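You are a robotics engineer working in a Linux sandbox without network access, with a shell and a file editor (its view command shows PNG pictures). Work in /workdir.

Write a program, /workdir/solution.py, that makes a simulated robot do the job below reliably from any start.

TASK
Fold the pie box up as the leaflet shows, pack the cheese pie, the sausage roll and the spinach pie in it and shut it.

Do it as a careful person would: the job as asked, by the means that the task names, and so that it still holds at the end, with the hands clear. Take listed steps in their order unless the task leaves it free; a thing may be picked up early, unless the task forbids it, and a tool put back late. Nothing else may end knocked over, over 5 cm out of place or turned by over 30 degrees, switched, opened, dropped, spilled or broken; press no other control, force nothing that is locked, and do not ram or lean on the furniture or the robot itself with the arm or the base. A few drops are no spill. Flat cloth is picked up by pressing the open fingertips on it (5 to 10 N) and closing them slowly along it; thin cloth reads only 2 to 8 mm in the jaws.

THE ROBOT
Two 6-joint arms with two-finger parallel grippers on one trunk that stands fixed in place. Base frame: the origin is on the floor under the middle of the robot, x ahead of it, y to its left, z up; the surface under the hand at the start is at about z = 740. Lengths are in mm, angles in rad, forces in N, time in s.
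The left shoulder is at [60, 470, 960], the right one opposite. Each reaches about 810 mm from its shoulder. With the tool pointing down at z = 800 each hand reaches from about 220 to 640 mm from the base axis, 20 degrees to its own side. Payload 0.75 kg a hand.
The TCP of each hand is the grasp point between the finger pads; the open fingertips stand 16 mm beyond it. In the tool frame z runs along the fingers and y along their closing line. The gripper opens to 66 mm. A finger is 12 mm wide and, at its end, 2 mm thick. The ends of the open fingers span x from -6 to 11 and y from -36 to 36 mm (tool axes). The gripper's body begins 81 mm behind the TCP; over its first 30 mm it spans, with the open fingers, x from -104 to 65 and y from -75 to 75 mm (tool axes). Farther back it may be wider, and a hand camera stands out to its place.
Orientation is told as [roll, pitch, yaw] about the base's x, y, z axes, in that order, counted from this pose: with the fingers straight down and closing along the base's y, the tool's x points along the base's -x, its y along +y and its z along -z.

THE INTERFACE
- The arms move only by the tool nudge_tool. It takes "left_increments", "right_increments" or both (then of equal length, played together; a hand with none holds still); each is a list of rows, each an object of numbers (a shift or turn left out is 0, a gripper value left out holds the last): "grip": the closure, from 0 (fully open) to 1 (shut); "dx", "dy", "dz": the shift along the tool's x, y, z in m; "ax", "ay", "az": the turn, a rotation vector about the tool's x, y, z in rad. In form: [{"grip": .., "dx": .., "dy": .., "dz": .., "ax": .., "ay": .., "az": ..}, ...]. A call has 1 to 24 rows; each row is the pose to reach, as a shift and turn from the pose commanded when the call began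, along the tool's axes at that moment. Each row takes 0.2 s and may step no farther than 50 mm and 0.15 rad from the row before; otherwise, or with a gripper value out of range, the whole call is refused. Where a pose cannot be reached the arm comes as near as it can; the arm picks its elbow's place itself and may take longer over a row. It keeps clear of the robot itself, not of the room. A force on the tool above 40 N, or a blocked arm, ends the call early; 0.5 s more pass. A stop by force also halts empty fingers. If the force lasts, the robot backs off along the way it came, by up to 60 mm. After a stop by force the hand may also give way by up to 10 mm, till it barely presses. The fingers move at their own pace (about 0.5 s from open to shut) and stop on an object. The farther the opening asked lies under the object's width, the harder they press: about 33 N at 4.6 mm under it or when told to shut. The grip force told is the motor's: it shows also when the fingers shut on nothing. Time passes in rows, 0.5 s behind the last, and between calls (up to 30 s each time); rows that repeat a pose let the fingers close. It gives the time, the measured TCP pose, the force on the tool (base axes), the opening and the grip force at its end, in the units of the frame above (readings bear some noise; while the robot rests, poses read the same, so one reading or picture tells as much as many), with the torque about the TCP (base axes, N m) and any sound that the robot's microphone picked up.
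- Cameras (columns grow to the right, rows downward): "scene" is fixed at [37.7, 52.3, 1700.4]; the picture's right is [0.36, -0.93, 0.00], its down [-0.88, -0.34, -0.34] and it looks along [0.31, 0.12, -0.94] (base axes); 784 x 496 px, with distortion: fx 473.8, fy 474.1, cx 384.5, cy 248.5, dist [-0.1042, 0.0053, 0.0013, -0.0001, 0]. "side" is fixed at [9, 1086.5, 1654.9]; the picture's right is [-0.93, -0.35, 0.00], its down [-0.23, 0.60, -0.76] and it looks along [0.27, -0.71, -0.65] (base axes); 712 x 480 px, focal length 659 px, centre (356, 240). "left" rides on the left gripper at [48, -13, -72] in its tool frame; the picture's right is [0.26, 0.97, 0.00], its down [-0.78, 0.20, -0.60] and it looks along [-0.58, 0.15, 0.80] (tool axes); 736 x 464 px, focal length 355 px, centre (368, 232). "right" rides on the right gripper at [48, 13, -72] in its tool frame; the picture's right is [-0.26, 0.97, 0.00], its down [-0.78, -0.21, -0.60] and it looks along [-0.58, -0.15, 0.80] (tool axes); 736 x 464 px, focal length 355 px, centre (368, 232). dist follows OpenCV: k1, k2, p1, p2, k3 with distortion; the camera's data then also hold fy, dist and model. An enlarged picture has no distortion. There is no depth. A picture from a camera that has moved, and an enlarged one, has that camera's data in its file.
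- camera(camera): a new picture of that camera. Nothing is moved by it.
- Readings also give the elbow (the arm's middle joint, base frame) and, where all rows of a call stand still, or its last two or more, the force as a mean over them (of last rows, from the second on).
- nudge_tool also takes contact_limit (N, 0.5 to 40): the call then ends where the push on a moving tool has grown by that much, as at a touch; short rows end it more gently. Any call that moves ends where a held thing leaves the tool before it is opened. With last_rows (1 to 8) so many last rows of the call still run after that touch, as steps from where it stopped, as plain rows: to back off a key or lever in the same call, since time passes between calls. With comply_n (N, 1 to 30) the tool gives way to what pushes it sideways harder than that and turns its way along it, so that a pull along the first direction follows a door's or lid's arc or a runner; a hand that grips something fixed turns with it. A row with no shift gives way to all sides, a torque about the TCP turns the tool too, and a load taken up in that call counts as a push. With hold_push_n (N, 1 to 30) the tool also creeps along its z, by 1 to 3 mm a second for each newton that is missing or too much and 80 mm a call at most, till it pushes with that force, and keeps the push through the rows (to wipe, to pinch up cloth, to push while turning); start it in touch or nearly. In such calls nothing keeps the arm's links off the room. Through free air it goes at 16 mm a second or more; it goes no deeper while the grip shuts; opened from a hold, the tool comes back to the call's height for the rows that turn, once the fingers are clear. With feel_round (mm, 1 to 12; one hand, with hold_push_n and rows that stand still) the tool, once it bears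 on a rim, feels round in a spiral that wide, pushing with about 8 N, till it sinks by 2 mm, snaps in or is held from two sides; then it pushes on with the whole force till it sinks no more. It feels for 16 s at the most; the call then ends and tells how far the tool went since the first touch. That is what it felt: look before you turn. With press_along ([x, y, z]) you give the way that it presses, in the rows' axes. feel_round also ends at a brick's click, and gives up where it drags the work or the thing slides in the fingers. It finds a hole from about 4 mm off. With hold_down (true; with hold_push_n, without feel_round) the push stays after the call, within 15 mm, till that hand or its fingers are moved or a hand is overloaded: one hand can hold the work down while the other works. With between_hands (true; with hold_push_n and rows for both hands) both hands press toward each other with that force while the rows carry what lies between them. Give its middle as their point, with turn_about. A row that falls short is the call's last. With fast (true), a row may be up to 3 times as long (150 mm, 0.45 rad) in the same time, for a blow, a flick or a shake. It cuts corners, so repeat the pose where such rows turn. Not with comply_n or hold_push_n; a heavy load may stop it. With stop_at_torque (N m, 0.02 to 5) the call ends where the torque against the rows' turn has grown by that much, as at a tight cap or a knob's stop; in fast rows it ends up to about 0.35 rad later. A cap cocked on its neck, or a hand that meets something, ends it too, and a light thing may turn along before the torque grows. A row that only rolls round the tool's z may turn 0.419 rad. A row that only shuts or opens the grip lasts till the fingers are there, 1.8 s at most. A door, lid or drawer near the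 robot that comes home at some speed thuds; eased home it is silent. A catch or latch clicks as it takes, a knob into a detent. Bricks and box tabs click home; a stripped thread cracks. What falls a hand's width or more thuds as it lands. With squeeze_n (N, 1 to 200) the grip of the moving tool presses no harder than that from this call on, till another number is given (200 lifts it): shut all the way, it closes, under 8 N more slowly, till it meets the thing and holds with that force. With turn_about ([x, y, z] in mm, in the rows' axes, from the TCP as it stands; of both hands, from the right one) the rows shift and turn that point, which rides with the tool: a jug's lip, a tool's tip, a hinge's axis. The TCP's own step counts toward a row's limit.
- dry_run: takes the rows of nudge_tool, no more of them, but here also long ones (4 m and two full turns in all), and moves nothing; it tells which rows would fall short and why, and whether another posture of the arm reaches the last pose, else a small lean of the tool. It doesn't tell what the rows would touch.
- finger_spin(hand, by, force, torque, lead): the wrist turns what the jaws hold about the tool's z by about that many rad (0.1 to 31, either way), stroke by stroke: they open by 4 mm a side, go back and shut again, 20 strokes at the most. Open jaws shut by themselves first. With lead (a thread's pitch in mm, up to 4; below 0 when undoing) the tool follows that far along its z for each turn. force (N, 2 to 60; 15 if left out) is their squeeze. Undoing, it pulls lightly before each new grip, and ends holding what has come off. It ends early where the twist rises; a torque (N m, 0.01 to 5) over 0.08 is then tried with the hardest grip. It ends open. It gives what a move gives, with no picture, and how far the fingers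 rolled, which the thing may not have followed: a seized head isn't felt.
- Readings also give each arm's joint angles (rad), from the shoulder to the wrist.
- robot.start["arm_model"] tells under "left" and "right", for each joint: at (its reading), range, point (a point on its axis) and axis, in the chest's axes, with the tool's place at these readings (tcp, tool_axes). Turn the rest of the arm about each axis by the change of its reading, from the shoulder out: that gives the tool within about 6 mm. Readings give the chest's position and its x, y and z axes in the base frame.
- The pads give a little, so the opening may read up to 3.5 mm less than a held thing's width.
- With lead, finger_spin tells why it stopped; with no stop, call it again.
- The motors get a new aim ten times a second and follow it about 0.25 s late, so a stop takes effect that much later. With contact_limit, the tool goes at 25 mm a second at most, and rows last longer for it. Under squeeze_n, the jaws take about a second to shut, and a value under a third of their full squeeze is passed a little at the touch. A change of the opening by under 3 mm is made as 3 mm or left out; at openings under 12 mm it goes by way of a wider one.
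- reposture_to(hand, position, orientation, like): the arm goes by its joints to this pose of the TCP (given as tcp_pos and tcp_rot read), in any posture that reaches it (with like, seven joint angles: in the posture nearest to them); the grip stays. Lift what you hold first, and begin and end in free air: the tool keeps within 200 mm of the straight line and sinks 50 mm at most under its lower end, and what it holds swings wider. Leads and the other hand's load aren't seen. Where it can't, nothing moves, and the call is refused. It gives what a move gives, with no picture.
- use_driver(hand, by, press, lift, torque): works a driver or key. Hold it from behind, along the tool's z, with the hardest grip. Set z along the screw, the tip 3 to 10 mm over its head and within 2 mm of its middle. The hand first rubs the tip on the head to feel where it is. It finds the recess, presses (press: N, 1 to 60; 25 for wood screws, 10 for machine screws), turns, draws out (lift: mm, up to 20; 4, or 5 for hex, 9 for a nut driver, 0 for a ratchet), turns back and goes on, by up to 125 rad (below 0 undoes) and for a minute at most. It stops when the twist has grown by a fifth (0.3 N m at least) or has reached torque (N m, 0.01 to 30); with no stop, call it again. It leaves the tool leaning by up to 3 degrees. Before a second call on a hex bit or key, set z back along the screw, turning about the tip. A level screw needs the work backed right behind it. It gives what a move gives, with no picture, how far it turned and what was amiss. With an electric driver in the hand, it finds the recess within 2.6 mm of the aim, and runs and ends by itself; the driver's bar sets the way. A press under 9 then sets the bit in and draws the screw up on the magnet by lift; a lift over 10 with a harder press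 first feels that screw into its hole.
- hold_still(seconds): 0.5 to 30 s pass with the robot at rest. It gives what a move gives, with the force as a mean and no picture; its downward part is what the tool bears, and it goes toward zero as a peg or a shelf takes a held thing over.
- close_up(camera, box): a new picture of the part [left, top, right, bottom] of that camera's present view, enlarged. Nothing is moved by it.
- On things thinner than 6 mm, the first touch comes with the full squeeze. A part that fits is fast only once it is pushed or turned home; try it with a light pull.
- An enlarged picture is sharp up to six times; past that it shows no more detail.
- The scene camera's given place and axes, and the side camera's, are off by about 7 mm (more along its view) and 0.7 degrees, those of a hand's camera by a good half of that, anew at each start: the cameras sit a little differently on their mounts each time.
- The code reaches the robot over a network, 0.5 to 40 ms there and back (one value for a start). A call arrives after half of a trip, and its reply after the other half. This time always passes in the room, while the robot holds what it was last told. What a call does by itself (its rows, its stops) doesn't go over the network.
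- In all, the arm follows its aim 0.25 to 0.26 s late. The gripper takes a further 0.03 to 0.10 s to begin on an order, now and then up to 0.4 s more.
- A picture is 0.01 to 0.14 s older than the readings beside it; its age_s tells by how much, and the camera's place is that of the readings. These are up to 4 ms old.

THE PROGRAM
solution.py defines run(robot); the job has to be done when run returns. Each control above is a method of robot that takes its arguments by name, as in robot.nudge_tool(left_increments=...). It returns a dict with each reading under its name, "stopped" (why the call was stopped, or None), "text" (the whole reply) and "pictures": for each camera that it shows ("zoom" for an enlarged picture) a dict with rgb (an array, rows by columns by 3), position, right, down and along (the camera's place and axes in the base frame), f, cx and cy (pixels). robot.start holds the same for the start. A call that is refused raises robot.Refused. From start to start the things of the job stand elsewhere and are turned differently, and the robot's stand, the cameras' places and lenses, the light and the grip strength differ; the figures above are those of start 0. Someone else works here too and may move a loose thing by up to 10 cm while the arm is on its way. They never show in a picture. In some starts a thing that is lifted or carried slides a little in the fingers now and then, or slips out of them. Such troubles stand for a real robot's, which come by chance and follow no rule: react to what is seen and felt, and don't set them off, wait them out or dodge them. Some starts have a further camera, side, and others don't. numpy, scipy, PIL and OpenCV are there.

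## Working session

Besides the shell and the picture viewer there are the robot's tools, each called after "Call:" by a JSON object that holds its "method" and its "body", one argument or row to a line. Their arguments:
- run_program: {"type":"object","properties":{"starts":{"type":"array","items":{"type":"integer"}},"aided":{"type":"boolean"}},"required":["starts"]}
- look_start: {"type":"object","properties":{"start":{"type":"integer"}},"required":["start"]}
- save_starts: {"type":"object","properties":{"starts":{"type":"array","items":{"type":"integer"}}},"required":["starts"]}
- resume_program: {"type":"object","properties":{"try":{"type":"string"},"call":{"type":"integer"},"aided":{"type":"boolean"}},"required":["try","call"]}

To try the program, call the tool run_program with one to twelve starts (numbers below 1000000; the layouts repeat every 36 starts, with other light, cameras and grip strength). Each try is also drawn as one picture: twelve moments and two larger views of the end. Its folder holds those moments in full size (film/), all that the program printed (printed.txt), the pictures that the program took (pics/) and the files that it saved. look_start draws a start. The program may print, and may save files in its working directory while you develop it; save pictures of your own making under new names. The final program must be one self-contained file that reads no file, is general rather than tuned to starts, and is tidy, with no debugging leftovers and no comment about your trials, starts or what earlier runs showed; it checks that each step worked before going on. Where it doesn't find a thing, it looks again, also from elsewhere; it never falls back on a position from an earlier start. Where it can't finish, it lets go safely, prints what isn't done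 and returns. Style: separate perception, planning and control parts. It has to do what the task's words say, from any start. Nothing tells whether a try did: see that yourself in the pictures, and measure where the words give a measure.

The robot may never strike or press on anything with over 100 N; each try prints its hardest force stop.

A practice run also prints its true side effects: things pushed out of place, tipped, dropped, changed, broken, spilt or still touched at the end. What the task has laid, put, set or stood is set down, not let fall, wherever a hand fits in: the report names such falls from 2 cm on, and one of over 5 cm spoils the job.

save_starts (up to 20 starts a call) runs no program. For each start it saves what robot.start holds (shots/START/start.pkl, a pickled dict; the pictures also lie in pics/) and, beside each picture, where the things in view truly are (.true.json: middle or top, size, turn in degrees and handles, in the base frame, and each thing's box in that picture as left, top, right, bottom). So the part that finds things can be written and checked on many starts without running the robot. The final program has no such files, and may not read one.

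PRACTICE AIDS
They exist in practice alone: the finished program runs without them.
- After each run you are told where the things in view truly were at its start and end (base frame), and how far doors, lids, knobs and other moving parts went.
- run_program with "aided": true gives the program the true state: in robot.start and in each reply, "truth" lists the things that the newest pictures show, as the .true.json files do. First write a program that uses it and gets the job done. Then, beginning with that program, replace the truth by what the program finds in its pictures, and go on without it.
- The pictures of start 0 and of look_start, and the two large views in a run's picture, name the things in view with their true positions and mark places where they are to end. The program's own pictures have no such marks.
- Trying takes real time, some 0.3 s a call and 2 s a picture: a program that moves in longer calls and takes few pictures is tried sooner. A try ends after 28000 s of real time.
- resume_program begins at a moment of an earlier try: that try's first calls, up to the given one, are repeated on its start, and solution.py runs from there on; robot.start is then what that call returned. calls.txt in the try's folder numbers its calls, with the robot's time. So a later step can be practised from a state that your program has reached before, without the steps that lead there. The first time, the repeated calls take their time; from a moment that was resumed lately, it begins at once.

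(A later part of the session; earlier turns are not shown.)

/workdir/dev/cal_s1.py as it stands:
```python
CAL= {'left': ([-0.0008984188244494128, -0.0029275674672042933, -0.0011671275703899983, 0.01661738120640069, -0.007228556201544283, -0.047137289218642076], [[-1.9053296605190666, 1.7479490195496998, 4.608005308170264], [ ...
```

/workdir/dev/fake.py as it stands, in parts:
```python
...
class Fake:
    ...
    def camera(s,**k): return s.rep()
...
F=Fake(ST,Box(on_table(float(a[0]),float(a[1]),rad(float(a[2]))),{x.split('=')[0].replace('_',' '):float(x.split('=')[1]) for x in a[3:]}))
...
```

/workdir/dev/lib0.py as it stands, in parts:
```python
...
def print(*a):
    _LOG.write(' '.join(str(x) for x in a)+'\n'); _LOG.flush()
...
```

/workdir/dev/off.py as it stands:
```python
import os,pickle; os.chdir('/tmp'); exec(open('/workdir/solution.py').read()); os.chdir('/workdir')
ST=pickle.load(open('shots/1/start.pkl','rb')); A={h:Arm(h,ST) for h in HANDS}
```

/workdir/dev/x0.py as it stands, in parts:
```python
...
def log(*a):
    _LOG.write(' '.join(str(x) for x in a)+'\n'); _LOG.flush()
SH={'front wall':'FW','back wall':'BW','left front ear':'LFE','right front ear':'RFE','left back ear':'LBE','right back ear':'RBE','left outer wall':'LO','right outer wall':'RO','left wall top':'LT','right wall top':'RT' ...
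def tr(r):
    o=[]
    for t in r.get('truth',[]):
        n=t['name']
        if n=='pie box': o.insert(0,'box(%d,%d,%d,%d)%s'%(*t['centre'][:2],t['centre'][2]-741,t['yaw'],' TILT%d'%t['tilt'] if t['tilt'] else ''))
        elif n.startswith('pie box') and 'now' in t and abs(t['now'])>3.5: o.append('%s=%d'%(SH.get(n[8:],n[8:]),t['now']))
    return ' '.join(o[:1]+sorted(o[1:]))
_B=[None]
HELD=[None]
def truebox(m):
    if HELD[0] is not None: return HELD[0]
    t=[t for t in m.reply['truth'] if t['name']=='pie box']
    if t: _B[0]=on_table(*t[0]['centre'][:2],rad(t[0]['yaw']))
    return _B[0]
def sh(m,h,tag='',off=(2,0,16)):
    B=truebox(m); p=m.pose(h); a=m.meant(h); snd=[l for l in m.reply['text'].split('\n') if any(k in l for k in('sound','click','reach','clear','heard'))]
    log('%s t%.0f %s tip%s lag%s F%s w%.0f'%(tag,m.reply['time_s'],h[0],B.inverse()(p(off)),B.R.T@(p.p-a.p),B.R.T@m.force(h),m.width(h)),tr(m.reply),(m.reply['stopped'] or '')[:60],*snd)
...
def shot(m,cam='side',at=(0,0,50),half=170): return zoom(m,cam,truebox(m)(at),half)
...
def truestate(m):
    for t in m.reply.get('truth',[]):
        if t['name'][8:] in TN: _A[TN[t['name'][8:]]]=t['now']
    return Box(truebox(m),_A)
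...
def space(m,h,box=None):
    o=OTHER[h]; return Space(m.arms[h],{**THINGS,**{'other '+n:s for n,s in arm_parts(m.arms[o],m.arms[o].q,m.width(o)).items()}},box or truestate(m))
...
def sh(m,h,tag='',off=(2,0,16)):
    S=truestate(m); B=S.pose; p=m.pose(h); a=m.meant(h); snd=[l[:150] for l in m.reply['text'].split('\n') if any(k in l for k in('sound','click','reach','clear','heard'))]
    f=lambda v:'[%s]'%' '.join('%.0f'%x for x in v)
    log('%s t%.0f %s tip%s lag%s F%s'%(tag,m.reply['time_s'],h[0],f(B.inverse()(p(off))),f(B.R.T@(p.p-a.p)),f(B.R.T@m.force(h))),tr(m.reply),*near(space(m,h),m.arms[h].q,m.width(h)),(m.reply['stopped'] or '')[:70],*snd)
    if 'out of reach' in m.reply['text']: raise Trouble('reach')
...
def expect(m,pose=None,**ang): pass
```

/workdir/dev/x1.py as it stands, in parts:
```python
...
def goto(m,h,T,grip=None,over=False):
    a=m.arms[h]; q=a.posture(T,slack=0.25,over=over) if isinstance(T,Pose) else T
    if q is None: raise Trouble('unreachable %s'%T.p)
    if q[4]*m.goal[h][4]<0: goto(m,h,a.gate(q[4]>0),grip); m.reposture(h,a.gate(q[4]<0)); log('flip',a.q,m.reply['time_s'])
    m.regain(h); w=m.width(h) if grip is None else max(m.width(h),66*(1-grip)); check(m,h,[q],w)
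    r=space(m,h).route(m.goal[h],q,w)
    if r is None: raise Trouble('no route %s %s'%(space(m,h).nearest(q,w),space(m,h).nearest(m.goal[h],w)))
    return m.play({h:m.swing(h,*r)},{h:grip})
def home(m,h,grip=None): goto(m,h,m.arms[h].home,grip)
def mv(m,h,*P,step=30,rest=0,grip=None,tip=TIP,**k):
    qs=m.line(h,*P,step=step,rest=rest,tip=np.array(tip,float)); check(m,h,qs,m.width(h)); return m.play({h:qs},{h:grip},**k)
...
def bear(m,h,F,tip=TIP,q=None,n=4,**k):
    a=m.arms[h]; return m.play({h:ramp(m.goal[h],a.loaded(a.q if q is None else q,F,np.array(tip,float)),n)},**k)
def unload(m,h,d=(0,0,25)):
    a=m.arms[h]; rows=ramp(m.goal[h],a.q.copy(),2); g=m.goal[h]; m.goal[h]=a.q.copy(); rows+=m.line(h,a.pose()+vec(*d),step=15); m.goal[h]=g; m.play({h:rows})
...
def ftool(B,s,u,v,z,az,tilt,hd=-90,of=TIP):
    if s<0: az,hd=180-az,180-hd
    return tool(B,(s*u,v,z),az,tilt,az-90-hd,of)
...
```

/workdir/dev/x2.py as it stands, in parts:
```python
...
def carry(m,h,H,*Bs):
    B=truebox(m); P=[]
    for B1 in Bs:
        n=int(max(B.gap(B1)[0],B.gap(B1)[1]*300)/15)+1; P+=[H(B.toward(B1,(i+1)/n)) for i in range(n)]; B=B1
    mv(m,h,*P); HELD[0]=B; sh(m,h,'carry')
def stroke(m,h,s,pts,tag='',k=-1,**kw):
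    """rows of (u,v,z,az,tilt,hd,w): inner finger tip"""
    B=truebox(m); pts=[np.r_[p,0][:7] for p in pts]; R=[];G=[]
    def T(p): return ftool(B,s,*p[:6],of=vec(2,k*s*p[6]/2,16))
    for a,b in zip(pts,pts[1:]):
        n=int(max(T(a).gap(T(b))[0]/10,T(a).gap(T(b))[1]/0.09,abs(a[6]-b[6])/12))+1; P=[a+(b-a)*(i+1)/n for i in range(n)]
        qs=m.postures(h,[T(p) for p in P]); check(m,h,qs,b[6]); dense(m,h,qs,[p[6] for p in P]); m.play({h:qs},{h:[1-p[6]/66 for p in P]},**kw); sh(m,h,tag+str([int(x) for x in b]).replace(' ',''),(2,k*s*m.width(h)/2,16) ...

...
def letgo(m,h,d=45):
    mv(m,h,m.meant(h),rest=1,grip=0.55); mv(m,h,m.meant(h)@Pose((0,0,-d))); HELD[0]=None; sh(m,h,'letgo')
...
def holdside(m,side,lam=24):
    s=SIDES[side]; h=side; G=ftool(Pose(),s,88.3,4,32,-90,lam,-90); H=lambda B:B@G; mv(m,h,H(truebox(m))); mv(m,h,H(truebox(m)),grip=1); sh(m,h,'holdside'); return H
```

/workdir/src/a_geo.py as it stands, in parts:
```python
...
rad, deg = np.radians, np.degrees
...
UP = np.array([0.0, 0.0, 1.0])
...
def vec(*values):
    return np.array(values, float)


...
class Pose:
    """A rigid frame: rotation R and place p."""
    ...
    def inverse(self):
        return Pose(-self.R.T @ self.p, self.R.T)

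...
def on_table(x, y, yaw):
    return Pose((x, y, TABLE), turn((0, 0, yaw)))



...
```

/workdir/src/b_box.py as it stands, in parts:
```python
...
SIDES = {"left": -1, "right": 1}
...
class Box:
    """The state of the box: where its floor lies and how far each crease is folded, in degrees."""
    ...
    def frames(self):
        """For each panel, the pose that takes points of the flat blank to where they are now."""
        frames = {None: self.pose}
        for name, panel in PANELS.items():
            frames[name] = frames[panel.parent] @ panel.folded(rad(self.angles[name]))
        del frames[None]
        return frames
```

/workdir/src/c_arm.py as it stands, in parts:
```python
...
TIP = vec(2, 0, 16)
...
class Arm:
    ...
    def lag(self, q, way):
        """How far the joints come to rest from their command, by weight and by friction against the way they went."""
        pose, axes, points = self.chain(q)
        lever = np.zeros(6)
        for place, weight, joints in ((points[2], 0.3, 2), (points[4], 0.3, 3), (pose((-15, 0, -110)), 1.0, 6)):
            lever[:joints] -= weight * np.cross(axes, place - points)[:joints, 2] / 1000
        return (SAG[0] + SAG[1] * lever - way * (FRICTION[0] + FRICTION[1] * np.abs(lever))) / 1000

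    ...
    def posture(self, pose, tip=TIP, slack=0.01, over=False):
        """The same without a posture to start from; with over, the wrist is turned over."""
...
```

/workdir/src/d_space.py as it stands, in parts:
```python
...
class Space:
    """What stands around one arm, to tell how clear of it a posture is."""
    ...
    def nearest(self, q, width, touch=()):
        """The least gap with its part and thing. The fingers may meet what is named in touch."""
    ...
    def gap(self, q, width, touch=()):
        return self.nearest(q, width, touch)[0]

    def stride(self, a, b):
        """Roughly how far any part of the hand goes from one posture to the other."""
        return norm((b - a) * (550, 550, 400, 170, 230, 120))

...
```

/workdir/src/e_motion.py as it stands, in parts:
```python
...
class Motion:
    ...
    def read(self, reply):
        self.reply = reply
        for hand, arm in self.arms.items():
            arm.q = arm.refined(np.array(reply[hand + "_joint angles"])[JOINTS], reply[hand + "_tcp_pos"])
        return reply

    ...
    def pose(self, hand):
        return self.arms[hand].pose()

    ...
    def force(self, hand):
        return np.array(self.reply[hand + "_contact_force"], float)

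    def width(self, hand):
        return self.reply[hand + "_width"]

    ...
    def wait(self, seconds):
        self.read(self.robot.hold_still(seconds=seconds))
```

```bash
cd /workdir; W=400 ./lg 70 | sed -e 's/ RBE=.*RT=[0-9]*//' | cut -c1-170
```

```text
runs/054_start1
squeeze t380 r tip[89 0 29] lag[1 1 3] F[10 -8 -1] box(375,160,1,-78) BW=85 FW=88 LBE=-4 RI=103 RO=89 RT=76 right_outer/+finger:0 right_top/-knuckle:0 right_inner/-finger
5.2 31.9 ['time_s: 379.8']
open t382 r tip[87 4 29] lag[0 1 3] F[1 -0 1] box(373,158,1,-79) BW=85 FW=89 LBE=-4 RI=98 RO=89 RT=80 
letgo t384 l tip[-48 -59 89] lag[6 0 5] F[4 3 -3] box(373,158,0,-79) BW=85 FW=89 LBE=-4 RI=98 RO=89 RT=80 
holdside t385 r tip[89 8 41] lag[-1 3 9] F[2 -3 0] box(372,160,0,-79) BW=85 FW=89 LBE=-4 RI=99 RO=89 RT=81 right_outer/+finger:0 right_top/-finger:1 right_inner/-finger:0
carry t386 r tip[86 8 42] lag[-3 4 10] F[9 -6 1] box(394,154,1,-83) BW=85 FW=89 LBE=-4 RI=99 RO=89 RT=81 right_outer/+finger:0 right_top/+finger:0 right_inner/+finger:1 
be[130,85,33,-10,50,-90,30] t400 l tip[-131 83 33] lag[-1 -2 -1] F[-1 -3 2] box(395,155,1,-83) BW=85 FW=89 LBE=-4 RI=99 RO=89 RT=81 left_back_ear/+finger:0 
be[130,64,34,-10,50,-90,30] t401 l tip[-134 64 33] lag[-2 -0 -2] F[-0 3 -3] box(395,154,1,-83) BW=85 FW=89 LBE=12 RI=99 RO=89 RT=80 left_back_ear/+finger:0 
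be[124,39,35,-10,50,-90,30] t402 l tip[-127 41 35] lag[-2 1 -0] F[1 3 -3] box(395,154,1,-83) FW=89 LBE=36 RI=99 RO=89 RT=80 left_back_ear/+finger:-1 
be[105,22,36,-10,50,-90,30] t403 l tip[-108 23 35] lag[-2 1 -1] F[-0 3 -3] box(396,154,1,-83) FW=89 LBE=66 RI=99 RO=89 RT=80 left_back_ear/+finger:0 
be[76,20,36,-10,55,-110,30] t405 l tip[-80 20 36] lag[-2 -0 -0] F[-1 0 3] box(396,154,1,-83) FW=89 LBE=103 RI=99 RO=89 RT=80 left_back_ear/+finger:0 
    near lid:10 left wing:6 mg 0.44
be[54,36,34,-10,55,-110,30] t406 l tip[-57 32 35] lag[-1 -2 -0] F[-3 -4 2] box(397,154,1,-83) BW=85 FW=89 LBE=145 RI=99 RO=89 RT=80 left_back_ear/+finger:0 
dwell t414 l tip[-65 28 23] lag[-0 -1 -0] F[-1 -1 1] box(398,154,1,-84) BW=85 FW=89 LBE=146 RI=99 RO=89 RT=80 left_back_ear/+finger:0 
    near lid:14 left wing:9 mg 0.48
[80,8,62,-10,55,-110,30] t416 l tip[-81 7 61] lag[-1 -1 -1] F[2 3 -4] box(398,154,0,-84) FW=89 LBE=87 RI=99 RO=89 RT=80 
[125,-15,85,0,46,-95,0] t418 l tip[-123 -16 85] lag[2 -1 -0] F[-0 -1 -3] box(398,154,0,-84) BW=85 FW=89 LBE=86 RI=99 RO=89 RT=80 
[140,-82,85,12,38,-90,0] t420 l tip[-140 -79 84] lag[0 2 -1] F[1 3 -2] box(397,154,0,-84) BW=85 FW=89 RI=99 RO=89 RT=80 
    near deck:14 mg 0.37
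fe[130,-80,28,12,38,-90,0] t422 l tip[-133 -78 27] lag[-1 -0 -1] F[-1 -2 2] box(397,154,0,-83) BW=85 FW=89 LBE=86 RI=99 RO=89 RT=80 left_front_ear/+finger:3 
    near deck:15 mg 0.46
fe[126,-38,28,12,38,-90,0] t423 l tip[-127 -42 28] lag[-1 -4 -0] F[0 -4 1] box(397,154,0,-84) BW=85 FW=89 LBE=86 LFE=36 RI=99 RO=89 RT=80 left_front_ear/+finger:0 
    near left wing:11 mg 0.39
fe[103,-19,28,12,38,-90,0] t424 l tip[-104 -23 26] lag[-1 -2 -2] F[-2 -3 3] box(398,154,0,-84) BW=85 FW=89 LBE=86 LFE=71 RI=99 RO=89 RT=80 left_front_ear/+finger:0 
    near lid:15 left wing:11 mg 0.33
fe[75,-18,28,12,38,-90,0] t425 l tip[-77 -19 26] lag[-2 0 -2] F[-3 -3 1] box(398,154,0,-84) BW=85 FW=89 LBE=86 LFE=108 RI=99 RO=89 RT=80 left_front_ear/+finger:0 
fe[55,-32,30,12,38,-90,0] t426 l tip[-57 -31 28] lag[-2 1 -2] F[1 4 -3] box(397,154,0,-84) BW=85 FW=89 LBE=86 LFE=144 RI=99 RO=89 RT=80 left_front_ear/-finger:0 
dwell t435 l tip[-58 -31 28] lag[-2 -0 -2] F[-0 3 -2] box(397,154,0,-83) BW=85 FW=89 LBE=86 LFE=144 RI=99 RO=89 RT=80 left_front_ear/+finger:0 
[78,-18,50,5,42,-95,0] t436 l tip[-78 -19 50] lag[0 -1 -0] F[2 2 -3] box(397,154,0,-83) BW=85 FW=89 LBE=86 LFE=108 RI=99 RO=89 RT=80 left_front_ear/+finger:0 
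[130,-25,80,0,42,-95,0] t438 l tip[-130 -25 79] lag[-0 -0 -1] F[2 3 -2] box(397,154,0,-83) FW=89 LBE=86 LFE=85 RI=99 RO=89 RT=80 
carry t446 r tip[82 7 40] lag[-6 3 8] F[-6 5 -5] box(395,158,22,-83) TILT13 BW=85 FW=89 LBE=86 RI=99 RO=89 RT=80 right_outer/+finger:-3 right_top/+finger:-3 right_inner/+
up[185,-25,-24,0,62,90,66] t449 l tip[-185 -28 -24] lag[-0 -2 -0] F[-1 -2 2] box(395,158,22,-83) TILT13 BW=85 FW=89 LBE=86 LFE=85 RI=99 RO=89 RT=80 
up[175,-25,6,0,60,90,66] t451 l tip[-176 -27 5] lag[-1 -1 -1] F[-0 -1 -3] box(395,158,24,-83) TILT14 BW=85 FW=89 LBE=86 LFE=85 LO=6 RI=99 RO=90 RT=81 left_inner/+finger:-
up[148,-30,31,-5,54,90,66] t452 l tip[-151 -31 30] lag[-2 -1 -2] F[-1 1 -3] box(396,157,25,-83) TILT15 BW=85 FW=89 LBE=86 LFE=85 LO=24 RI=99 RO=90 RT=81 left_outer/+finge
up[120,-35,47,-10,46,90,66] t454 l tip[-123 -34 47] lag[-2 1 -1] F[-1 1 -3] box(397,157,25,-83) TILT15 BW=85 FW=89 LBE=86 LFE=87 LO=57 RI=99 RO=90 RT=81 left_outer/+finge
up[93,-39,52,-15,40,90,66] t455 l tip[-96 -39 51] lag[-3 1 -2] F[-5 -2 -1] box(397,156,24,-82) TILT14 BW=85 FW=89 LBE=90 LFE=90 LO=90 RI=99 RO=90 RT=80 left_outer/+finger
away[120,-35,47,-10,46,90,66] t461 l tip[-119 -36 48] lag[1 -1 0] F[4 4 -1] box(398,155,24,-83) TILT14 BW=85 FW=89 LBE=86 LFE=87 LO=61 RI=99 RO=89 RT=80 left_outer/+finge
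away[153,-31,50,-10,46,90,66] t462 l tip[-151 -32 51] lag[2 -0 1] F[2 3 -1] box(398,155,24,-83) TILT14 BW=85 FW=89 LBE=86 LFE=86 LO=48 RI=99 RO=89 RT=80 
away[210,-31,91,-10,46,90,66] t464 l tip[-209 -34 92] lag[0 -2 0] F[0 -0 -3] box(398,156,25,-83) TILT14 BW=85 FW=89 LO=48 RI=99 RO=89 RT=80 
away[212,-32,119,-10,46,90,66] t465 l tip[-211 -33 118] lag[1 -0 -1] F[-0 0 -2] box(399,156,25,-83) TILT14 BW=85 FW=89 LO=48 RI=99 RO=89 RT=80 
carry t467 r tip[84 8 41] lag[-4 3 9] F[7 -8 1] box(402,154,0,-72) BW=85 FW=89 LBE=86 RI=99 RO=89 RT=80 right_outer/+finger:-1 right_top/+finger:-1 right_inner/+finger:0 
    near mg 0.00
up[160,-18,78,-8,25,-107,50] t476 l tip[-162 -18 77] lag[1 -2 -0] F[-1 -3 1] box(404,152,0,-71) BW=85 FW=89 LBE=86 LFE=87 LO=58 RI=99 RO=89 RT=80 left_inner/+finger:0 
    near mg 0.06
up[125,-18,84,-8,25,-107,50] t477 l tip[-130 -17 83] lag[-1 -0 -1] F[-4 -2 0] box(404,152,0,-71) BW=85 FW=89 LBE=87 LFE=88 LO=73 RI=99 RO=89 RT=80 left_inner/+finger:0 
    near mg 0.11
over[92,-15,95,-15,24,-100,55] t478 l tip[-93 -15 93] lag[-1 -0 -2] F[-4 -2 1] box(404,153,1,-71) FW=89 LBE=89 LFE=89 LO=88 LT=3 RI=99 RO=90 RT=80 left_inner/+finger:0 
    near mg 0.08
over[52,-12,96,-40,22,-92,56] t480 l tip[-54 -14 94] lag[-2 1 -2] F[-5 -2 0] box(406,152,0,-72) FW=89 LBE=90 LFE=90 LI=11 LO=90 LT=42 RI=99 RO=89 RT=80 left_inner/+finger
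over[42,-8,70,-60,22,-90,56] t481 l tip[-43 -12 69] lag[-1 -1 -1] F[-5 -1 2] box(406,152,0,-72) FW=89 LBE=90 LFE=90 LI=11 LO=90 LT=76 RI=100 RO=89 RT=80 left_inner/+finge
down[50,-2,42,-80,23,-90,45] t482 l tip[-51 -4 42] lag[-1 -2 0] F[-3 -2 3] box(406,152,0,-72) BW=85 FW=89 LBE=89 LFE=89 LI=28 LO=88 LT=97 RI=99 RO=89 RT=80 left_front_ear
down[70,2,25,-90,22,-90,23] t484 l tip[-69 1 25] lag[1 -2 0] F[-2 -3 2] box(405,152,0,-72) BW=85 FW=89 LBE=89 LFE=89 LI=56 LO=90 LT=101 RI=99 RO=89 RT=80 left_front_ear/-
squeeze t485 l tip[-88 -0 27] lag[-0 -2 1] F[3 1 -3] box(407,152,0,-72) BW=85 FW=88 LBE=89 LFE=89 LI=106 LO=89 LT=73 RI=99 RO=89 RT=80 left_front_ear/-finger:0 left_back_
5.2 31.8 ['time_s: 485.3']
open t487 l tip[-88 0 26] lag[-1 -3 0] F[-1 -0 1] box(406,152,0,-72) BW=85 FW=88 LBE=89 LFE=89 LI=105 LO=89 LT=73 RI=99 RO=89 RT=80 
letgo t489 l tip[-85 -22 88] lag[1 1 -2] F[3 2 -2] box(405,153,0,-72) BW=85 LBE=89 LFE=89 LI=105 LO=89 LT=73 RI=99 RO=89 RT=80 
letgo t492 r tip[88 -21 106] lag[-2 4 10] F[-7 9 -1] box(405,152,0,-72) FW=88 LBE=89 LFE=89 LI=105 LO=89 LT=73 RI=98 RO=89 RT=80 
 t508 r tip[549 -260 274] lag[-1 -0 0] F[1 3 2] box(405,152,0,-72) BW=85 FW=88 LBE=89 LI=105 LO=89 LT=73 
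```

```bash
cd /workdir; ls runs/054_start1; grep -il "click" -r runs/054_start1 runs/053_start1 --include=*.txt --include=*.json; tail -32 runs/054_start1/calls.txt | cut -c1-200 | head -14; tail -3 runs/054_start1/calls.txt | cut -c1-200
```

```text
calls.txt
film
film.png
log.txt
pics
printed.txt
solution.py
238 453.5 s nudge_tool
239 454.9 s nudge_tool
240 459.4 s hold_still
241 460.7 s nudge_tool
242 462.1 s nudge_tool
243 464.2 s nudge_tool
244 465.3 s nudge_tool
245 467.2 s nudge_tool
246 472.9 s nudge_tool
247 474.0 s nudge_tool
248 475.6 s nudge_tool
249 476.9 s nudge_tool
250 478.2 s nudge_tool
251 479.8 s nudge_tool
267 506.3 s nudge_tool
268 506.3 s camera
269 507.9 s hold_still
```

```bash
cd /workdir; python3 -c "
from PIL import Image
im=Image.open('runs/054_start1/film.png'); print(im.size); w,h=im.size; im.crop((0,int(h*0.6),w,h)).save('pics/m.png')"
```

```text
(1280, 1000)
```

View /workdir/pics/m.png

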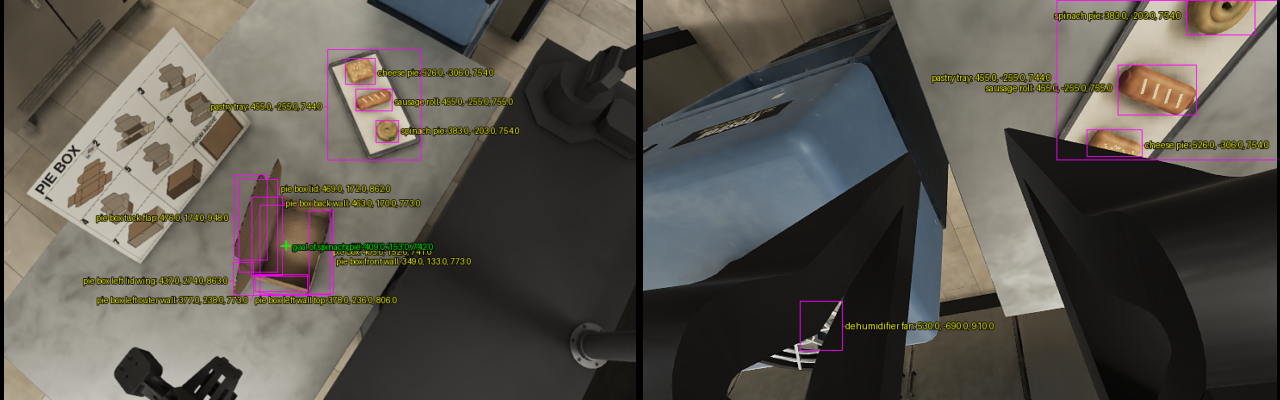

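```bash
cd /workdir
cat > dev/x3.py <<'E'

def lidframe(m):
    S=truestate(m); return S.frames()['lid']@Box(Pose(),{'back':90}).frames()['lid'].inverse()
def onlid(m,h,s,pts,**k):
    L=lidframe(m) if LID[0] is None else LID[0]; B=truebox(m); old=HELD[0]; global truebox_override
    stroke(m,h,s,pts,B=L,**k)
LID=[None]
def holdlid(m,side='right',hd=180):
    s=SIDES[side]; h=side; L=lidframe(m); T=ftool(L,s,66,58.5,103,0,66,hd); LID[0]=L
    goto(m,h,T@Pose((0,0,-85)),0.4); mv(m,h,T,step=15); mv(m,h,T,rest=1,grip=1); sh(m,h,'holdlid')
def tuck(m,end=14):
    h='left'; s=-1; o=(0,15,0); f=lambda w,d,g:(30,58.5-w,179+d)+o+(g,)
    P=[f(-22,75,56),f(-14,38,56),f(20,40,56),f(42,18,58),f(45,-5,58),f(38,-25,50),f(22,-36,27),f(end-1,-36,end)]
    goto(m,h,ftool(LID[0],s,*P[0][:6],of=vec(2,28,16)),1-56/66); onlid(m,h,s,P,tag='tk',k=-1); m.wait(8); sh(m,h,'dwell'); shot(m,'side',(0,50,150),130)
    onlid(m,h,s,[P[-1],f(52,-30,64),f(56,20,64),f(50,50,64)],k=-1); expect(m,tuck=95)
def wing(m,side,hd=180):
    s=SIDES[side]; h=side; o=(0,62,hd); k=1 if hd==180 else -1; f=lambda a,w,g,d=54:(83+a,58.5-w,65+d)+o+(g,)
    P=[f(85,-22,56,65),f(44,-14,56),f(34,25,56),f(10,42,58),f(-15,41,56),f(-32,30,40),f(-37,20,23)]
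    goto(m,h,ftool(LID[0],s,*P[0][:6],of=vec(2,k*s*28,16)),1-56/66); onlid(m,h,s,P,tag='wg',k=k); m.wait(8); sh(m,h,'dwell'); shot(m,'side',(0,50,130),130)
    onlid(m,h,s,[P[-1],f(-15,42,56),f(15,44,58),f(60,44,58,70)],k=k); expect(m,**{side+' wing':88})
def holdtuck(m,beta=45,sg=1):
    h='left'; F=truestate(m).frames()['tuck']; z=vec(np.sin(rad(beta)),-np.cos(rad(beta)),0); y=vec(0,0,sg); R=np.stack([np.cross(y,z),y,z],1); T=F@Pose(vec(-25,236.5+36,1)-R@TIP,R)
    goto(m,h,T@Pose((0,0,-60)),0.4); log(m.arms[h].q); mv(m,h,T,step=15); mv(m,h,T,rest=1,grip=1); sh(m,h,'holdtuck')
E
python3 - <<'E'
s=open('dev/x2.py').read()
s=s.replace("def stroke(m,h,s,pts,tag='',k=-1,**kw):","def stroke(m,h,s,pts,tag='',k=-1,B=None,**kw):").replace("    B=truebox(m); pts=[np.r_","    B=B or truebox(m); pts=[np.r_")
open('dev/x2.py','w').write(s)
s=open('dev/x0.py').read()
s=s.replace("elif n.startswith('pie box') and 'now' in t and abs(t['now'])>3.5:","elif n.startswith('pie box') and 'now' in t and abs(t['now'])>3.5 and SH.get(n[8:]) not in MUTE:").replace("_B=[None]","_B=[None]; MUTE=set()")
open('dev/x0.py','w').write(s)
E
cat > dev/e20.py <<'E'
MUTE|=set('LFE RFE LBE RBE LO RO LT RT LI RI FW'.split())
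def go(m):
    B=truebox(m); goto(m,'right',ftool(B,1,88,-25,110,-90,24,-90),0.6); H=holdside(m,'right'); B=on_table(385,150,rad(-88)); carry(m,'right',H,B); expect(m,B); letgo(m,'right',70); m.robot.camera(camera='scene'); m.wait(.5)
    holdlid(m); tuck(m); wing(m,'left'); holdtuck(m); letgo(m,'right',80); wing(m,'right'); letgo(m,'left',70); home(m,'right'); m.robot.camera(camera='scene'); m.wait(1); sh(m,'right')
E
cat > /tmp/f.sh <<'E'
#!/bin/bash
N=${N:-70} python3 dev/fake.py "$@" front=89 back=86 right_back_ear=89 right_front_ear=89 right_outer=90 right_top=90 right_inner=90 left_back_ear=89 left_front_ear=89 left_outer=90 left_top=90 left_inner=90 $X | sed -e 's/ lag.*BW=86//' | cut -c1-140
E
chmod +x /tmp/f.sh; ./mk dev/cal_s1.py dev/x1.py dev/x2.py dev/x3.py dev/e20.py; /tmp/f.sh 405 152 -72
```

```text
holdside t10 r tip[90 5 24] right_front_ear/-finger:0 right_back_ear/-finger:0 right_outer/+finger:0 right_top/-finger:0 right_inner/-finger
carry t11 r tip[87 3 39] right_front_ear/+finger:-1 right_back_ear/+finger:0 right_outer/+finger:-1 right_top/+finger:-1 right_inner/-finger
letgo t13 r tip[88 -27 102] 
TROUBLE no route (18.5728759765625, 'minus finger', 'right wing') (24.23162841796875, 'plus finger', 'right top')
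```

```bash
cd /workdir; cat > /tmp/a.py <<'E'
exec(open('dev/off.py').read())
B=on_table(385,150,rad(-88))
def Q(h,s,p):
    q=A[h].posture(ftool(B,s,*p),slack=.1); return None if q is None else np.round(q,2).tolist()
for hd in(180,0):
    print('hold',hd,Q('right',1,(66,64,103,0,66,hd)),Q('right',1,(144,64,137,0,66,hd)))
    for h,s in(('right',1),('left',-1)): print('wing',h,hd,Q(h,s,(168,110,130,0,62,hd)),Q(h,s,(46,50,120,0,62,hd)))
    print('tuck',hd,Q('left',-1,(30,110,254,0,15,hd)),Q('left',-1,(30,50,143,0,15,hd)))
E
python3 /tmp/a.py
```

```text
hold 180 [0.74, 0.95, 1.15, 1.5, 0.78, -1.92] [0.61, 0.74, 1.45, 1.52, 0.87, -2.05]
wing right 180 [0.54, 0.82, 1.27, 1.32, 0.93, -1.87] [0.79, 0.92, 1.11, 1.33, 0.72, -1.72]
wing left 180 [-0.1, 0.56, 1.78, 1.17, 1.28, -2.3] [0.22, 0.48, 2.0, 1.44, 1.04, -2.38]
tuck 180 [0.49, 0.48, 1.08, 0.23, 1.45, -1.06] [0.56, 0.38, 1.62, 0.25, 1.01, -1.1]
hold 0 [0.73, 0.96, 1.16, 1.51, 0.78, 1.2] [0.61, 0.75, 1.46, 1.53, 0.87, 1.08]
wing right 0 [0.53, 0.82, 1.27, 1.33, 0.93, 1.25] [0.79, 0.92, 1.12, 1.35, 0.72, 1.4]
wing left 0 [-0.1, 0.57, 1.78, 1.17, 1.28, 0.83] [0.22, 0.49, 2.0, 1.44, 1.04, 0.75]
tuck 0 [0.49, 0.47, 1.1, 0.23, 1.44, 2.08] [0.55, 0.38, 1.63, 0.26, 1.0, 2.03]
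```

```bash
cd /workdir; cat > /tmp/b.py <<'E'
_goto=goto
def goto(m,h,T,grip=None,over=False):
    try: return _goto(m,h,T,grip,over)
    except Trouble:
        sp=space(m,h); a=m.arms[h]; q=a.posture(T,slack=.25); log(m.goal[h],q,a.home)
        for x,y in((m.goal[h],a.home),(q,a.home)): log([int(sp.gap(x+(y-x)*t,40)) for t in np.linspace(0,1,15)],int(sp.stride(x,y)))
        log(sp.nearest(a.home,40)); raise
E
./mk dev/cal_s1.py dev/x1.py dev/x2.py dev/x3.py dev/e20.py /tmp/b.py; /tmp/f.sh 405 152 -72 | tail -5
```

```text
[ 1.2  0.9  0.8 -0.4  1.2 -1.9] [ 0.6  0.8  1.4  1.5  0.9 -1.9] [ 0.1 -0.3  2.   0.   1.5  0.1]
[24, 40, 21, 38, 77, 78, 125, 147, 168, 186, 187, 182, 173, 169, 176] 1040
[18, 26, 52, 79, 108, 137, 165, 177, 182, 181, 181, 176, 167, 165, 176] 779
(176.0, 'plus finger', 'deck')
TROUBLE no route (18.5728759765625, 'minus finger', 'right wing') (24.23162841796875, 'plus finger', 'right top')
```

```bash
cd /workdir; sed -i 's/    r=space(m,h).route(m.goal\[h\],q,w)$/    r=space(m,h).route(m.goal[h],q,w) or space(m,h).route(m.goal[h],q,w,13)/' dev/x1.py
./mk dev/cal_s1.py dev/x1.py dev/x2.py dev/x3.py dev/e20.py /tmp/b.py; time /tmp/f.sh 405 152 -72 | tail -n +4
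```

```text
Traceback (most recent call last):
  File "<string>", line 1020, in goto
  File "<string>", line 780, in goto
Trouble: unreachable [364.8 229.5 917. ]

During handling of the above exception, another exception occurred:

Traceback (most recent call last):
  File "/workdir/dev/fake.py", line 47, in <module>
    run(F); print('\n'.join(l[:200] for l in _out[-int(os.environ.get('N',3)):]))
    ~~~^^^
  File "<string>", line 768, in run
  File "<string>", line 1017, in go
  File "<string>", line 1013, in holdtuck
  File "<string>", line 1023, in goto
TypeError: unsupported operand type(s) for -: 'float' and 'NoneType'

real	0m3.114s
user	0m3.239s
sys	0m0.072s
```

```bash
cd /workdir; cat > /tmp/a.py <<'E'
exec(open('dev/off.py').read())
B=on_table(385,150,rad(-88)); S=Box(B,{'back':86,'tuck':95,'left wing':88,'right wing':88,'front':90})
for h,u in(('left',-25),('right',25)):
  for beta in(-40,-20,0,20,40):
    for sg in(1,-1):
        F=S.frames()['tuck']; z=vec(np.sin(rad(beta)),-np.cos(rad(beta)),0); y=vec(0,0,sg); R=np.stack([np.cross(y,z),y,z],1); T=F@Pose(vec(u,236.5+36,1)-R@TIP,R)
        q=[A[h].posture(t,slack=.05) for t in(T,T@Pose((0,0,-50)))]
        if q[0] is not None: print(h,beta,sg,[None if x is None else np.round(x,2).tolist() for x in q],Space(A[h],{},S).nearest(q[0],30,('tuck',)))
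E
python3 /tmp/a.py
```

```text
left -40 1 [[1.15, 0.82, 1.5, -1.37, 1.8, -2.35], [1.24, 0.87, 1.4, -1.31, 1.88, -2.39]] (9.11016845703125, 'camera', 'right wing')
left -40 -1 [[1.14, 0.83, 1.48, -1.37, 1.8, 0.77], [1.24, 0.88, 1.38, -1.32, 1.89, 0.74]] (13.99993896484375, 'minus knuckle', 'tuck')
left -20 1 [[1.17, 0.66, 1.86, -1.6, 1.57, -2.18], [1.29, 0.67, 1.85, -1.5, 1.64, -2.18]] (17.275970458984375, 'plus knuckle', 'tuck')
left -20 -1 [[1.17, 0.67, 1.84, -1.59, 1.57, 0.95], [1.29, 0.68, 1.83, -1.5, 1.65, 0.95]] (17.257781982421875, 'plus knuckle', 'tuck')
left 0 1 [[1.12, 0.54, 2.17, -1.96, 1.42, -1.97], [1.27, 0.52, 2.23, -1.83, 1.49, -1.95]] (30.696563720703125, 'plus knuckle', 'tuck')
left 0 -1 [[1.13, 0.55, 2.15, -1.95, 1.42, 1.16], [1.27, 0.53, 2.22, -1.82, 1.49, 1.18]] (30.70001220703125, 'plus knuckle', 'tuck')
right -20 1 [[1.27, 1.01, 1.11, -1.99, 1.01, 0.67], [1.35, 0.91, 1.31, -1.98, 1.11, 0.75]] (20.2237548828125, 'plus knuckle', 'tuck')
right -20 -1 [[1.27, 0.99, 1.13, -2.0, 1.01, -2.46], [1.34, 0.9, 1.34, -1.99, 1.11, -2.38]] (17.187835693359375, 'minus finger', 'right wing')
```

```bash
cd /workdir; sed -i 's/def holdtuck(m,beta=45,sg=1)/def holdtuck(m,beta=0,sg=-1)/' dev/x3.py
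./mk dev/cal_s1.py dev/x1.py dev/x2.py dev/x3.py dev/e20.py; time /tmp/f.sh 405 152 -72 | tail -n +4
```

```text
holdlid t21 r tip[65 64 95] lid/-finger:0 right_wing/-knuckle:0 
tk[30,72,217,0,15,0,56] t27 l tip[-29 85 220] tuck/+finger:0 
tk[30,38,219,0,15,0,56] t28 l tip[-29 52 224] 
    near lid:15 mg 0.74
tk[30,16,197,0,15,0,58] t29 l tip[-29 28 203] 
    near lid:11 mg 0.77
tk[30,13,174,0,15,0,58] t30 l tip[-30 23 170] 
    near lid:10 mg 0.75
tk[30,20,154,0,15,0,50] t31 l tip[-30 29 149] tuck/rail:-3 
    near lid:3 left wing:14 mg 0.72
tk[30,36,143,0,15,0,27] t32 l tip[-32 45 137] lid/-finger:2 tuck/rail:-12 
    near lid:0 left wing:14 mg 0.72
tk[30,45,143,0,15,0,14] t33 l tip[-30 57 140] lid/-finger:1 tuck/rail:-9 
dwell t41 l tip[-30 64 139] lid/-finger:1 tuck/rail:-9 
    near lid:2 left wing:14 mg 0.73
[30,6,149,0,15,0,64] t43 l tip[-29 15 156] tuck/rail:2 
    near lid:8 mg 0.77
[30,2,199,0,15,0,64] t44 l tip[-28 17 209] 
[30,8,229,0,15,0,64] t46 l tip[-31 27 235] 
    near left wing:1 mg 0.56
wg[127,72,119,0,62,180,56] t54 l tip[-126 77 112] TK=95 left_wing/-finger:0 
    near left wing:-4 mg 0.57
wg[117,33,119,0,62,180,56] t56 l tip[-116 41 123] TK=95 
    near lid:14 left wing:14 mg 0.66
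wg[93,16,119,0,62,180,58] t57 l tip[-92 23 124] TK=95 
    near lid:14 left wing:11 mg 0.67
wg[68,17,119,0,62,180,56] t58 l tip[-67 27 119] TK=95 
    near lid:8 left wing:0 mg 0.66
wg[51,28,119,0,62,180,40] t59 l tip[-50 38 118] TK=95 left_wing/rail:-3 
    near lid:1 left wing:-4 mg 0.65
wg[46,38,119,0,62,180,23] t60 l tip[-45 48 117] TK=95 lid/+finger:2 left_wing/rail:-7 
dwell t68 l tip[-45 59 116] TK=95 lid/+finger:2 left_wing/rail:-7 
    near lid:5 left wing:1 mg 0.66
[68,16,119,0,62,180,56] t69 l tip[-70 24 124] TK=95 
    near lid:12 left wing:12 mg 0.67
[98,14,119,0,62,180,58] t70 l tip[-99 21 124] TK=95 
    near left wing:12 mg 0.67
[143,14,135,0,62,180,58] t72 l tip[-144 23 141] TK=95 
[ 1.3  0.5  2.2 -1.8  1.5  1.2]
holdtuck t82 l tip[-24 36 175] LW=88 TK=95 tuck/+finger:-1 
letgo t84 r tip[141 68 141] LW=88 TK=95 
    near right wing:2 mg 0.23
wg[127,72,119,0,62,180,56] t88 r tip[125 80 111] LW=88 TK=95 right_wing/+finger:0 
    near right wing:-4 mg 0.25
wg[117,33,119,0,62,180,56] t89 r tip[116 40 127] LW=88 TK=95 
    near lid:14 right wing:14 mg 0.32
wg[93,16,119,0,62,180,58] t90 r tip[90 25 125] LW=88 TK=95 
    near lid:13 right wing:13 mg 0.27
wg[68,17,119,0,62,180,56] t91 r tip[67 25 114] LW=88 TK=95 
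    near lid:8 right wing:-1 mg 0.21
wg[51,28,119,0,62,180,40] t92 r tip[50 35 113] LW=88 TK=95 right_wing/rail:-5 
    near lid:1 right wing:-5 mg 0.20
wg[46,38,119,0,62,180,23] t93 r tip[45 45 112] LW=88 TK=95 lid/-finger:1 right_wing/rail:-9 
dwell t101 r tip[45 57 111] LW=88 TK=95 lid/-finger:1 right_wing/rail:-9 
    near lid:5 right wing:0 mg 0.22
[68,16,119,0,62,180,56] t102 r tip[69 27 129] LW=88 TK=95 
    near lid:12 right wing:12 mg 0.29
[98,14,119,0,62,180,58] t103 r tip[99 24 128] LW=88 TK=95 
    near right wing:12 mg 0.36
[143,14,135,0,62,180,58] t105 r tip[145 24 144] LW=88 TK=95 
letgo t107 l tip[-26 -36 179] LW=88 RW=88 TK=95 
 t112 r tip[599 -81 274] LW=88 RW=88 TK=95 
real	0m3.512s
user	0m3.633s
sys	0m0.071s
```

Call:
{"method": "resume_program", "body": {
  "try": "runs/054_start1",
  "call": 269,
  "aided": true
}}

```text
start 1: the program ran to its end; ended at 632 s after 66 calls; force stops 0; side effects: none; picture: runs/055_start1/film.png
truly, at the start (base frame, mm): pie box middle [371.0, 172.0, 741.0], turned -96.0 degrees; cheese pie middle [526.0, -306.0, 754.0], turned 54.0 degrees; pie box inside top [375.0, 171.0, 742.0], turned -96.0 degrees; sausage roll middle [455.0, -255.0, 755.0], turned 54.0 degrees; spinach pie middle [383.0, -203.0, 754.0], turned 54.0 degrees; pastry tray middle [455.0, -255.0, 744.0], turned 54.0 degrees; pie box front wall middle [281.0, 181.0, 741.0], turned to 0.0 degrees (shut 90.0, open 0.0); pie box right front ear middle [271.0, 67.0, 741.0], turned to -0.0 degrees (shut 90.0, open 0.0); pie box right outer wall middle [359.0, 49.0, 741.0], turned to -0.0 degrees (shut 90.0, open 0.0); pie box right wall top middle [356.0, 15.0, 741.0], turned to 0.0 degrees (shut 90.0, open 0.0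); pie box back wall middle [461.0, 163.0, 741.0], turned to -0.0 degrees (shut 90.0, open 0.0); pie box right back ear middle [448.0, 49.0, 741.0], turned to 0.0 degrees (shut 90.0, open 0.0); pie box right inner wall middle [352.0, -18.0, 741.0], turned to 0.0 degrees (shut 90.0, open 0.0); pie box left front ear middle [294.0, 294.0, 741.0], turned to -0.0 degrees (shut 90.0, open 0.0); pie box left outer wall middle [383.0, 294.0, 741.0], turned to -0.0 degrees (shut 90.0, open 0.0); pie box left back ear middle [471.0, 277.0, 741.0], turned to 0.0 degrees (shut 90.0, open 0.0)
truly, at the end (base frame, mm): pie box middle [380.0, 150.0, 741.0], turned -88.0 degrees; cheese pie middle [526.0, -306.0, 754.0], turned 54.0 degrees; pie box inside top [384.0, 150.0, 742.0], turned -88.0 degrees; sausage roll middle [455.0, -255.0, 755.0], turned 54.0 degrees; spinach pie middle [383.0, -203.0, 754.0], turned 54.0 degrees; pie box tuck flap middle [427.0, 152.0, 918.0], turned to 97.5 degrees (shut 90.0, open 0.0); pie box left lid wing middle [424.0, 235.0, 865.0], turned to 89.2 degrees (shut 90.0, open 0.0); pie box lid middle [451.0, 153.0, 862.0], turned to 0.7 degrees (shut 90.0, open 0.0); pie box left wall top middle [377.0, 239.0, 806.0], turned to 73.9 degrees (shut 90.0, open 0.0); pie box front wall middle [321.0, 148.0, 773.0], turned to 88.4 degrees (shut 90.0, open 0.0); pie box right lid wing middle [430.0, 70.0, 865.0], turned to 91.0 degrees (shut 90.0, open 0.0); pie box left inner wall middle [377.0, 235.0, 775.0], turned to 102.2 degrees (shut 90.0, open 0.0); pie box left outer wall middle [377.0, 241.0, 773.0], turned to 89.6 degrees (shut 90.0, open 0.0); pie box right wall top middle [383.0, 62.0, 805.0], turned to 81.4 degrees (shut 90.0, open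 0.0); pie box left back ear middle [413.0, 240.0, 774.0], turned to 89.5 degrees (shut 90.0, open 0.0); pie box back wall middle [442.0, 152.0, 773.0], turned to 83.9 degrees (shut 90.0, open 0.0)
truly, parts that move: pie box front wall turns from 90 (shut) to 0 (open) degrees: 0 at the start, 0 to 90 on the way, 88.4 at the end; pie box right front ear turns from 90 (shut) to 0 (open) degrees: -0 at the start, -0 to -0 on the way, -0 at the end; pie box right outer wall turns from 90 (shut) to 0 (open) degrees: -0 at the start, -0 to 90.3 on the way, 89.6 at the end; pie box right wall top turns from 90 (shut) to 0 (open) degrees: 0 at the start, 0 to 100.3 on the way, 81.4 at the end; pie box back wall turns from 90 (shut) to 0 (open) degrees: -0 at the start, -0 to 87 on the way, 83.9 at the end; pie box right back ear turns from 90 (shut) to 0 (open) degrees: 0 at the start, 0 to 89.5 on the way, 89.5 at the end; pie box right inner wall turns from 90 (shut) to 0 (open) degrees: 0 at the start, 0 to 103.9 on the way, 97.9 at the end; pie box left front ear turns from 90 (shut) to 0 (open) degrees: -0 at the start, -0 to 89.5 on the way, 89.5 at the end
```

```bash
cd /workdir; ./lg 70 3 420 | grep -v '^    near' | sed -e 's/\[\([-0-9]*,[-0-9]*,[-0-9]*\),[-0-9,]*\]/[\1]/' -e 's/ F\[[-0-9 ]*\]//' | cut -c1-150
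```

```text
runs/055_start1
holdside t519 r tip[89 4 31] lag[-1 0 -1] box(405,154,0,-72) BW=85 right_outer/+finger:0 right_top/-knuckle:1 right_inner/-finger:0 
carry t520 r tip[89 2 31] lag[1 -2 -1] box(384,150,1,-88) BW=85 right_outer/+finger:0 right_top/-knuckle:2 right_inner/-finger:0 
letgo t523 r tip[87 -23 98] lag[-2 0 2] box(384,150,0,-88) BW=85 
holdlid t533 r tip[66 65 102] lag[-0 -1 -0] box(384,150,0,-88) BW=85 lid/-finger:0 right_wing/-knuckle:-1 
tk[30,72,217] t539 l tip[-29 89 216] lag[0 1 1] box(384,150,0,-88) BW=85 tuck/+finger:0 
tk[30,38,219] t541 l tip[-30 65 219] lag[-3 5 -1] box(380,151,0,-86) BW=86 TK=14 tuck/+finger:0 
tk[30,16,197] t543 l tip[-30 40 204] lag[-3 4 4] box(380,151,0,-86) BW=87 TK=54 tuck/+finger:0 
tk[30,13,174] t544 l tip[-31 35 180] lag[-3 3 3] box(379,151,1,-87) TILT1 BW=86 TK=95 tuck/+finger:0 
tk[30,20,154] t545 l tip[-29 39 159] lag[-0 3 2] box(380,151,2,-87) TILT2 BW=86 TK=127 tuck/+finger:0 
tk[30,36,143] t546 l tip[-27 47 146] lag[1 -1 2] box(383,152,0,-89) BW=84 TK=147 lid/-finger:2 tuck/+finger:0 
tk[30,45,143] t547 l tip[-27 57 145] lag[1 -1 1] box(382,152,0,-88) BW=85 TK=161 lid/-finger:0 tuck/+finger:0 
dwell t555 l tip[-27 64 144] lag[1 0 1] box(383,152,0,-88) BW=84 TK=161 lid/-finger:0 tuck/+finger:0 
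[30,6,149] t557 l tip[-28 20 154] lag[-0 1 2] box(383,152,0,-88) BW=84 TK=120 tuck/+finger:0 
[30,2,199] t558 l tip[-29 17 200] lag[-1 -1 -2] box(383,152,0,-88) BW=84 TK=97 
[30,8,229] t560 l tip[-30 26 231] lag[-2 -1 -1] box(383,152,0,-88) BW=84 TK=97 
wg[127,72,119] t569 l tip[-127 81 115] lag[-2 -1 -3] box(383,152,0,-88) BW=84 TK=97 left_wing/-finger:1 
wg[117,33,119] t571 l tip[-120 51 119] lag[-6 4 -1] box(381,151,0,-87) BW=84 LW=28 TK=97 left_wing/-finger:-1 
wg[93,16,119] t572 l tip[-95 33 121] lag[-4 3 -1] box(380,151,0,-87) BW=84 LW=73 TK=97 left_wing/-finger:0 
wg[68,17,119] t573 l tip[-70 26 121] lag[-3 -1 -1] box(383,151,0,-88) BW=84 LW=109 TK=97 left_wing/-finger:0 
wg[51,28,119] t574 l tip[-52 37 120] lag[-2 0 -1] box(384,151,0,-88) BW=84 LW=135 TK=97 left_wing/-finger:0 
wg[46,38,119] t575 l tip[-47 47 119] lag[-2 -0 -1] box(384,151,0,-88) BW=84 LW=149 TK=97 lid/+finger:0 left_wing/-finger:0 
dwell t584 l tip[-46 59 119] lag[-1 1 -1] box(385,151,0,-88) BW=84 LW=150 TK=97 lid/+finger:0 tuck/-finger:5 left_wing/-finger:0 
[68,16,119] t585 l tip[-66 24 121] lag[1 -0 -1] box(385,151,0,-88) BW=84 LW=111 TK=97 left_wing/-finger:0 
[98,14,119] t586 l tip[-96 22 121] lag[1 0 -1] box(385,151,0,-88) BW=84 LW=89 TK=97 
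[143,14,135] t588 l tip[-142 23 137] lag[-0 0 -1] box(385,151,0,-88) BW=84 LW=89 TK=97 
[ 1.3  0.6  2.2 -1.8  1.5  1.3]
holdtuck t599 l tip[-25 37 175] lag[-0 0 -2] box(385,151,0,-88) BW=84 LW=89 TK=99 tuck/+finger:0 
letgo t601 r tip[141 70 138] lag[1 3 2] box(385,151,0,-88) BW=84 LW=89 TK=99 
wg[127,72,119] t606 r tip[130 81 118] lag[2 1 0] box(385,151,0,-88) BW=84 LW=89 TK=99 right_wing/+finger:0 
wg[117,33,119] t607 r tip[121 53 120] lag[4 7 -0] box(380,150,0,-88) BW=83 LW=89 RW=30 TK=100 right_wing/+finger:0 
wg[93,16,119] t609 r tip[95 34 123] lag[3 5 2] box(380,150,0,-88) BW=83 LW=89 RW=76 TK=100 right_wing/+finger:0 
wg[68,17,119] t610 r tip[70 31 121] lag[2 0 -1] box(380,150,0,-88) BW=83 LW=89 RW=111 TK=100 right_wing/+finger:0 
wg[51,28,119] t611 r tip[52 43 121] lag[1 1 -0] box(380,150,0,-88) BW=83 LW=89 RW=140 TK=100 right_wing/+finger:0 
wg[46,38,119] t612 r tip[48 52 120] lag[2 1 -0] box(380,150,1,-88) TILT1 BW=83 LW=89 RW=153 TK=100 lid/-knuckle:3 tuck/+knuckle:5 right_wing/+finger:0
dwell t620 r tip[47 64 119] lag[1 1 -0] box(380,150,1,-88) TILT1 BW=83 LW=89 RW=153 TK=100 lid/-knuckle:2 tuck/+finger:5 right_wing/+finger:0 
[68,16,119] t622 r tip[68 31 122] lag[-0 2 1] box(380,150,1,-88) TILT1 BW=83 LW=89 RW=114 TK=100 right_wing/+finger:0 
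[98,14,119] t623 r tip[97 27 122] lag[-1 -0 0] box(380,150,1,-88) TILT1 BW=83 LW=89 RW=91 TK=100 
[143,14,135] t624 r tip[142 30 139] lag[-1 2 1] box(380,150,1,-88) TILT1 BW=83 LW=89 RW=91 TK=100 
letgo t627 l tip[-25 -26 171] lag[1 2 -2] box(380,150,0,-88) LW=89 RW=91 TK=97 
 t632 r tip[598 -75 275] lag[-1 -1 2] box(380,150,0,-88) BW=83 LW=89 RW=91 TK=97 
```

```bash
cd /workdir; sed -n '252,260p' runs/054_start1/calls.txt; tail -1 runs/055_start1/calls.txt
cat > dev/e21.py <<'E'
def txt(m,tag,h='left'): log(tag,'w%.1f'%m.width(h),'F',m.force(h),'tip',truebox(m).inverse()(m.pose(h)(TIP)),[round(v,1) for k,v in truestate(m).angles.items() if k.startswith('left') and 'wing' not in k],[l[:80] for l in m.reply['text'].split('\n') if not l.startswith(('left','right','chest','time'))])
def go(m):
    h='left'; B=truebox(m); log(list(m.reply)); txt(m,'start')
    for z in(26,16,8):
        T=ftool(B,-1,87,10,z,-90,22,-90); mv(m,h,T,step=8,grip=0.7); mv(m,h,T,rest=5,grip=1); txt(m,'squeeze'); m.wait(2); txt(m,'wait'); mv(m,h,T,rest=2,grip=0.7); txt(m,'open')
    mv(m,h,ftool(B,-1,87,-15,80,-90,22,-90)); T=lambda z:ftool(B,-1,86,-15,z,-90,15,-130); mv(m,h,T(80),grip=1); mv(m,h,T(67),step=6); txt(m,'above')
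    for F in(4,8,12): bear(m,h,-UP*F,q=m.arms[h].q); txt(m,'press')
    unload(m,h); txt(m,'off')
E
./mk dev/cal_s1.py dev/x1.py dev/x2.py dev/x3.py dev/e21.py
```

```text
252 480.9 s nudge_tool
253 480.9 s close_up
254 482.1 s nudge_tool
255 483.5 s nudge_tool
256 483.6 s close_up
257 485.3 s nudge_tool
258 486.9 s nudge_tool
259 488.0 s nudge_tool
260 489.1 s nudge_tool
335 632.3 s hold_still
```

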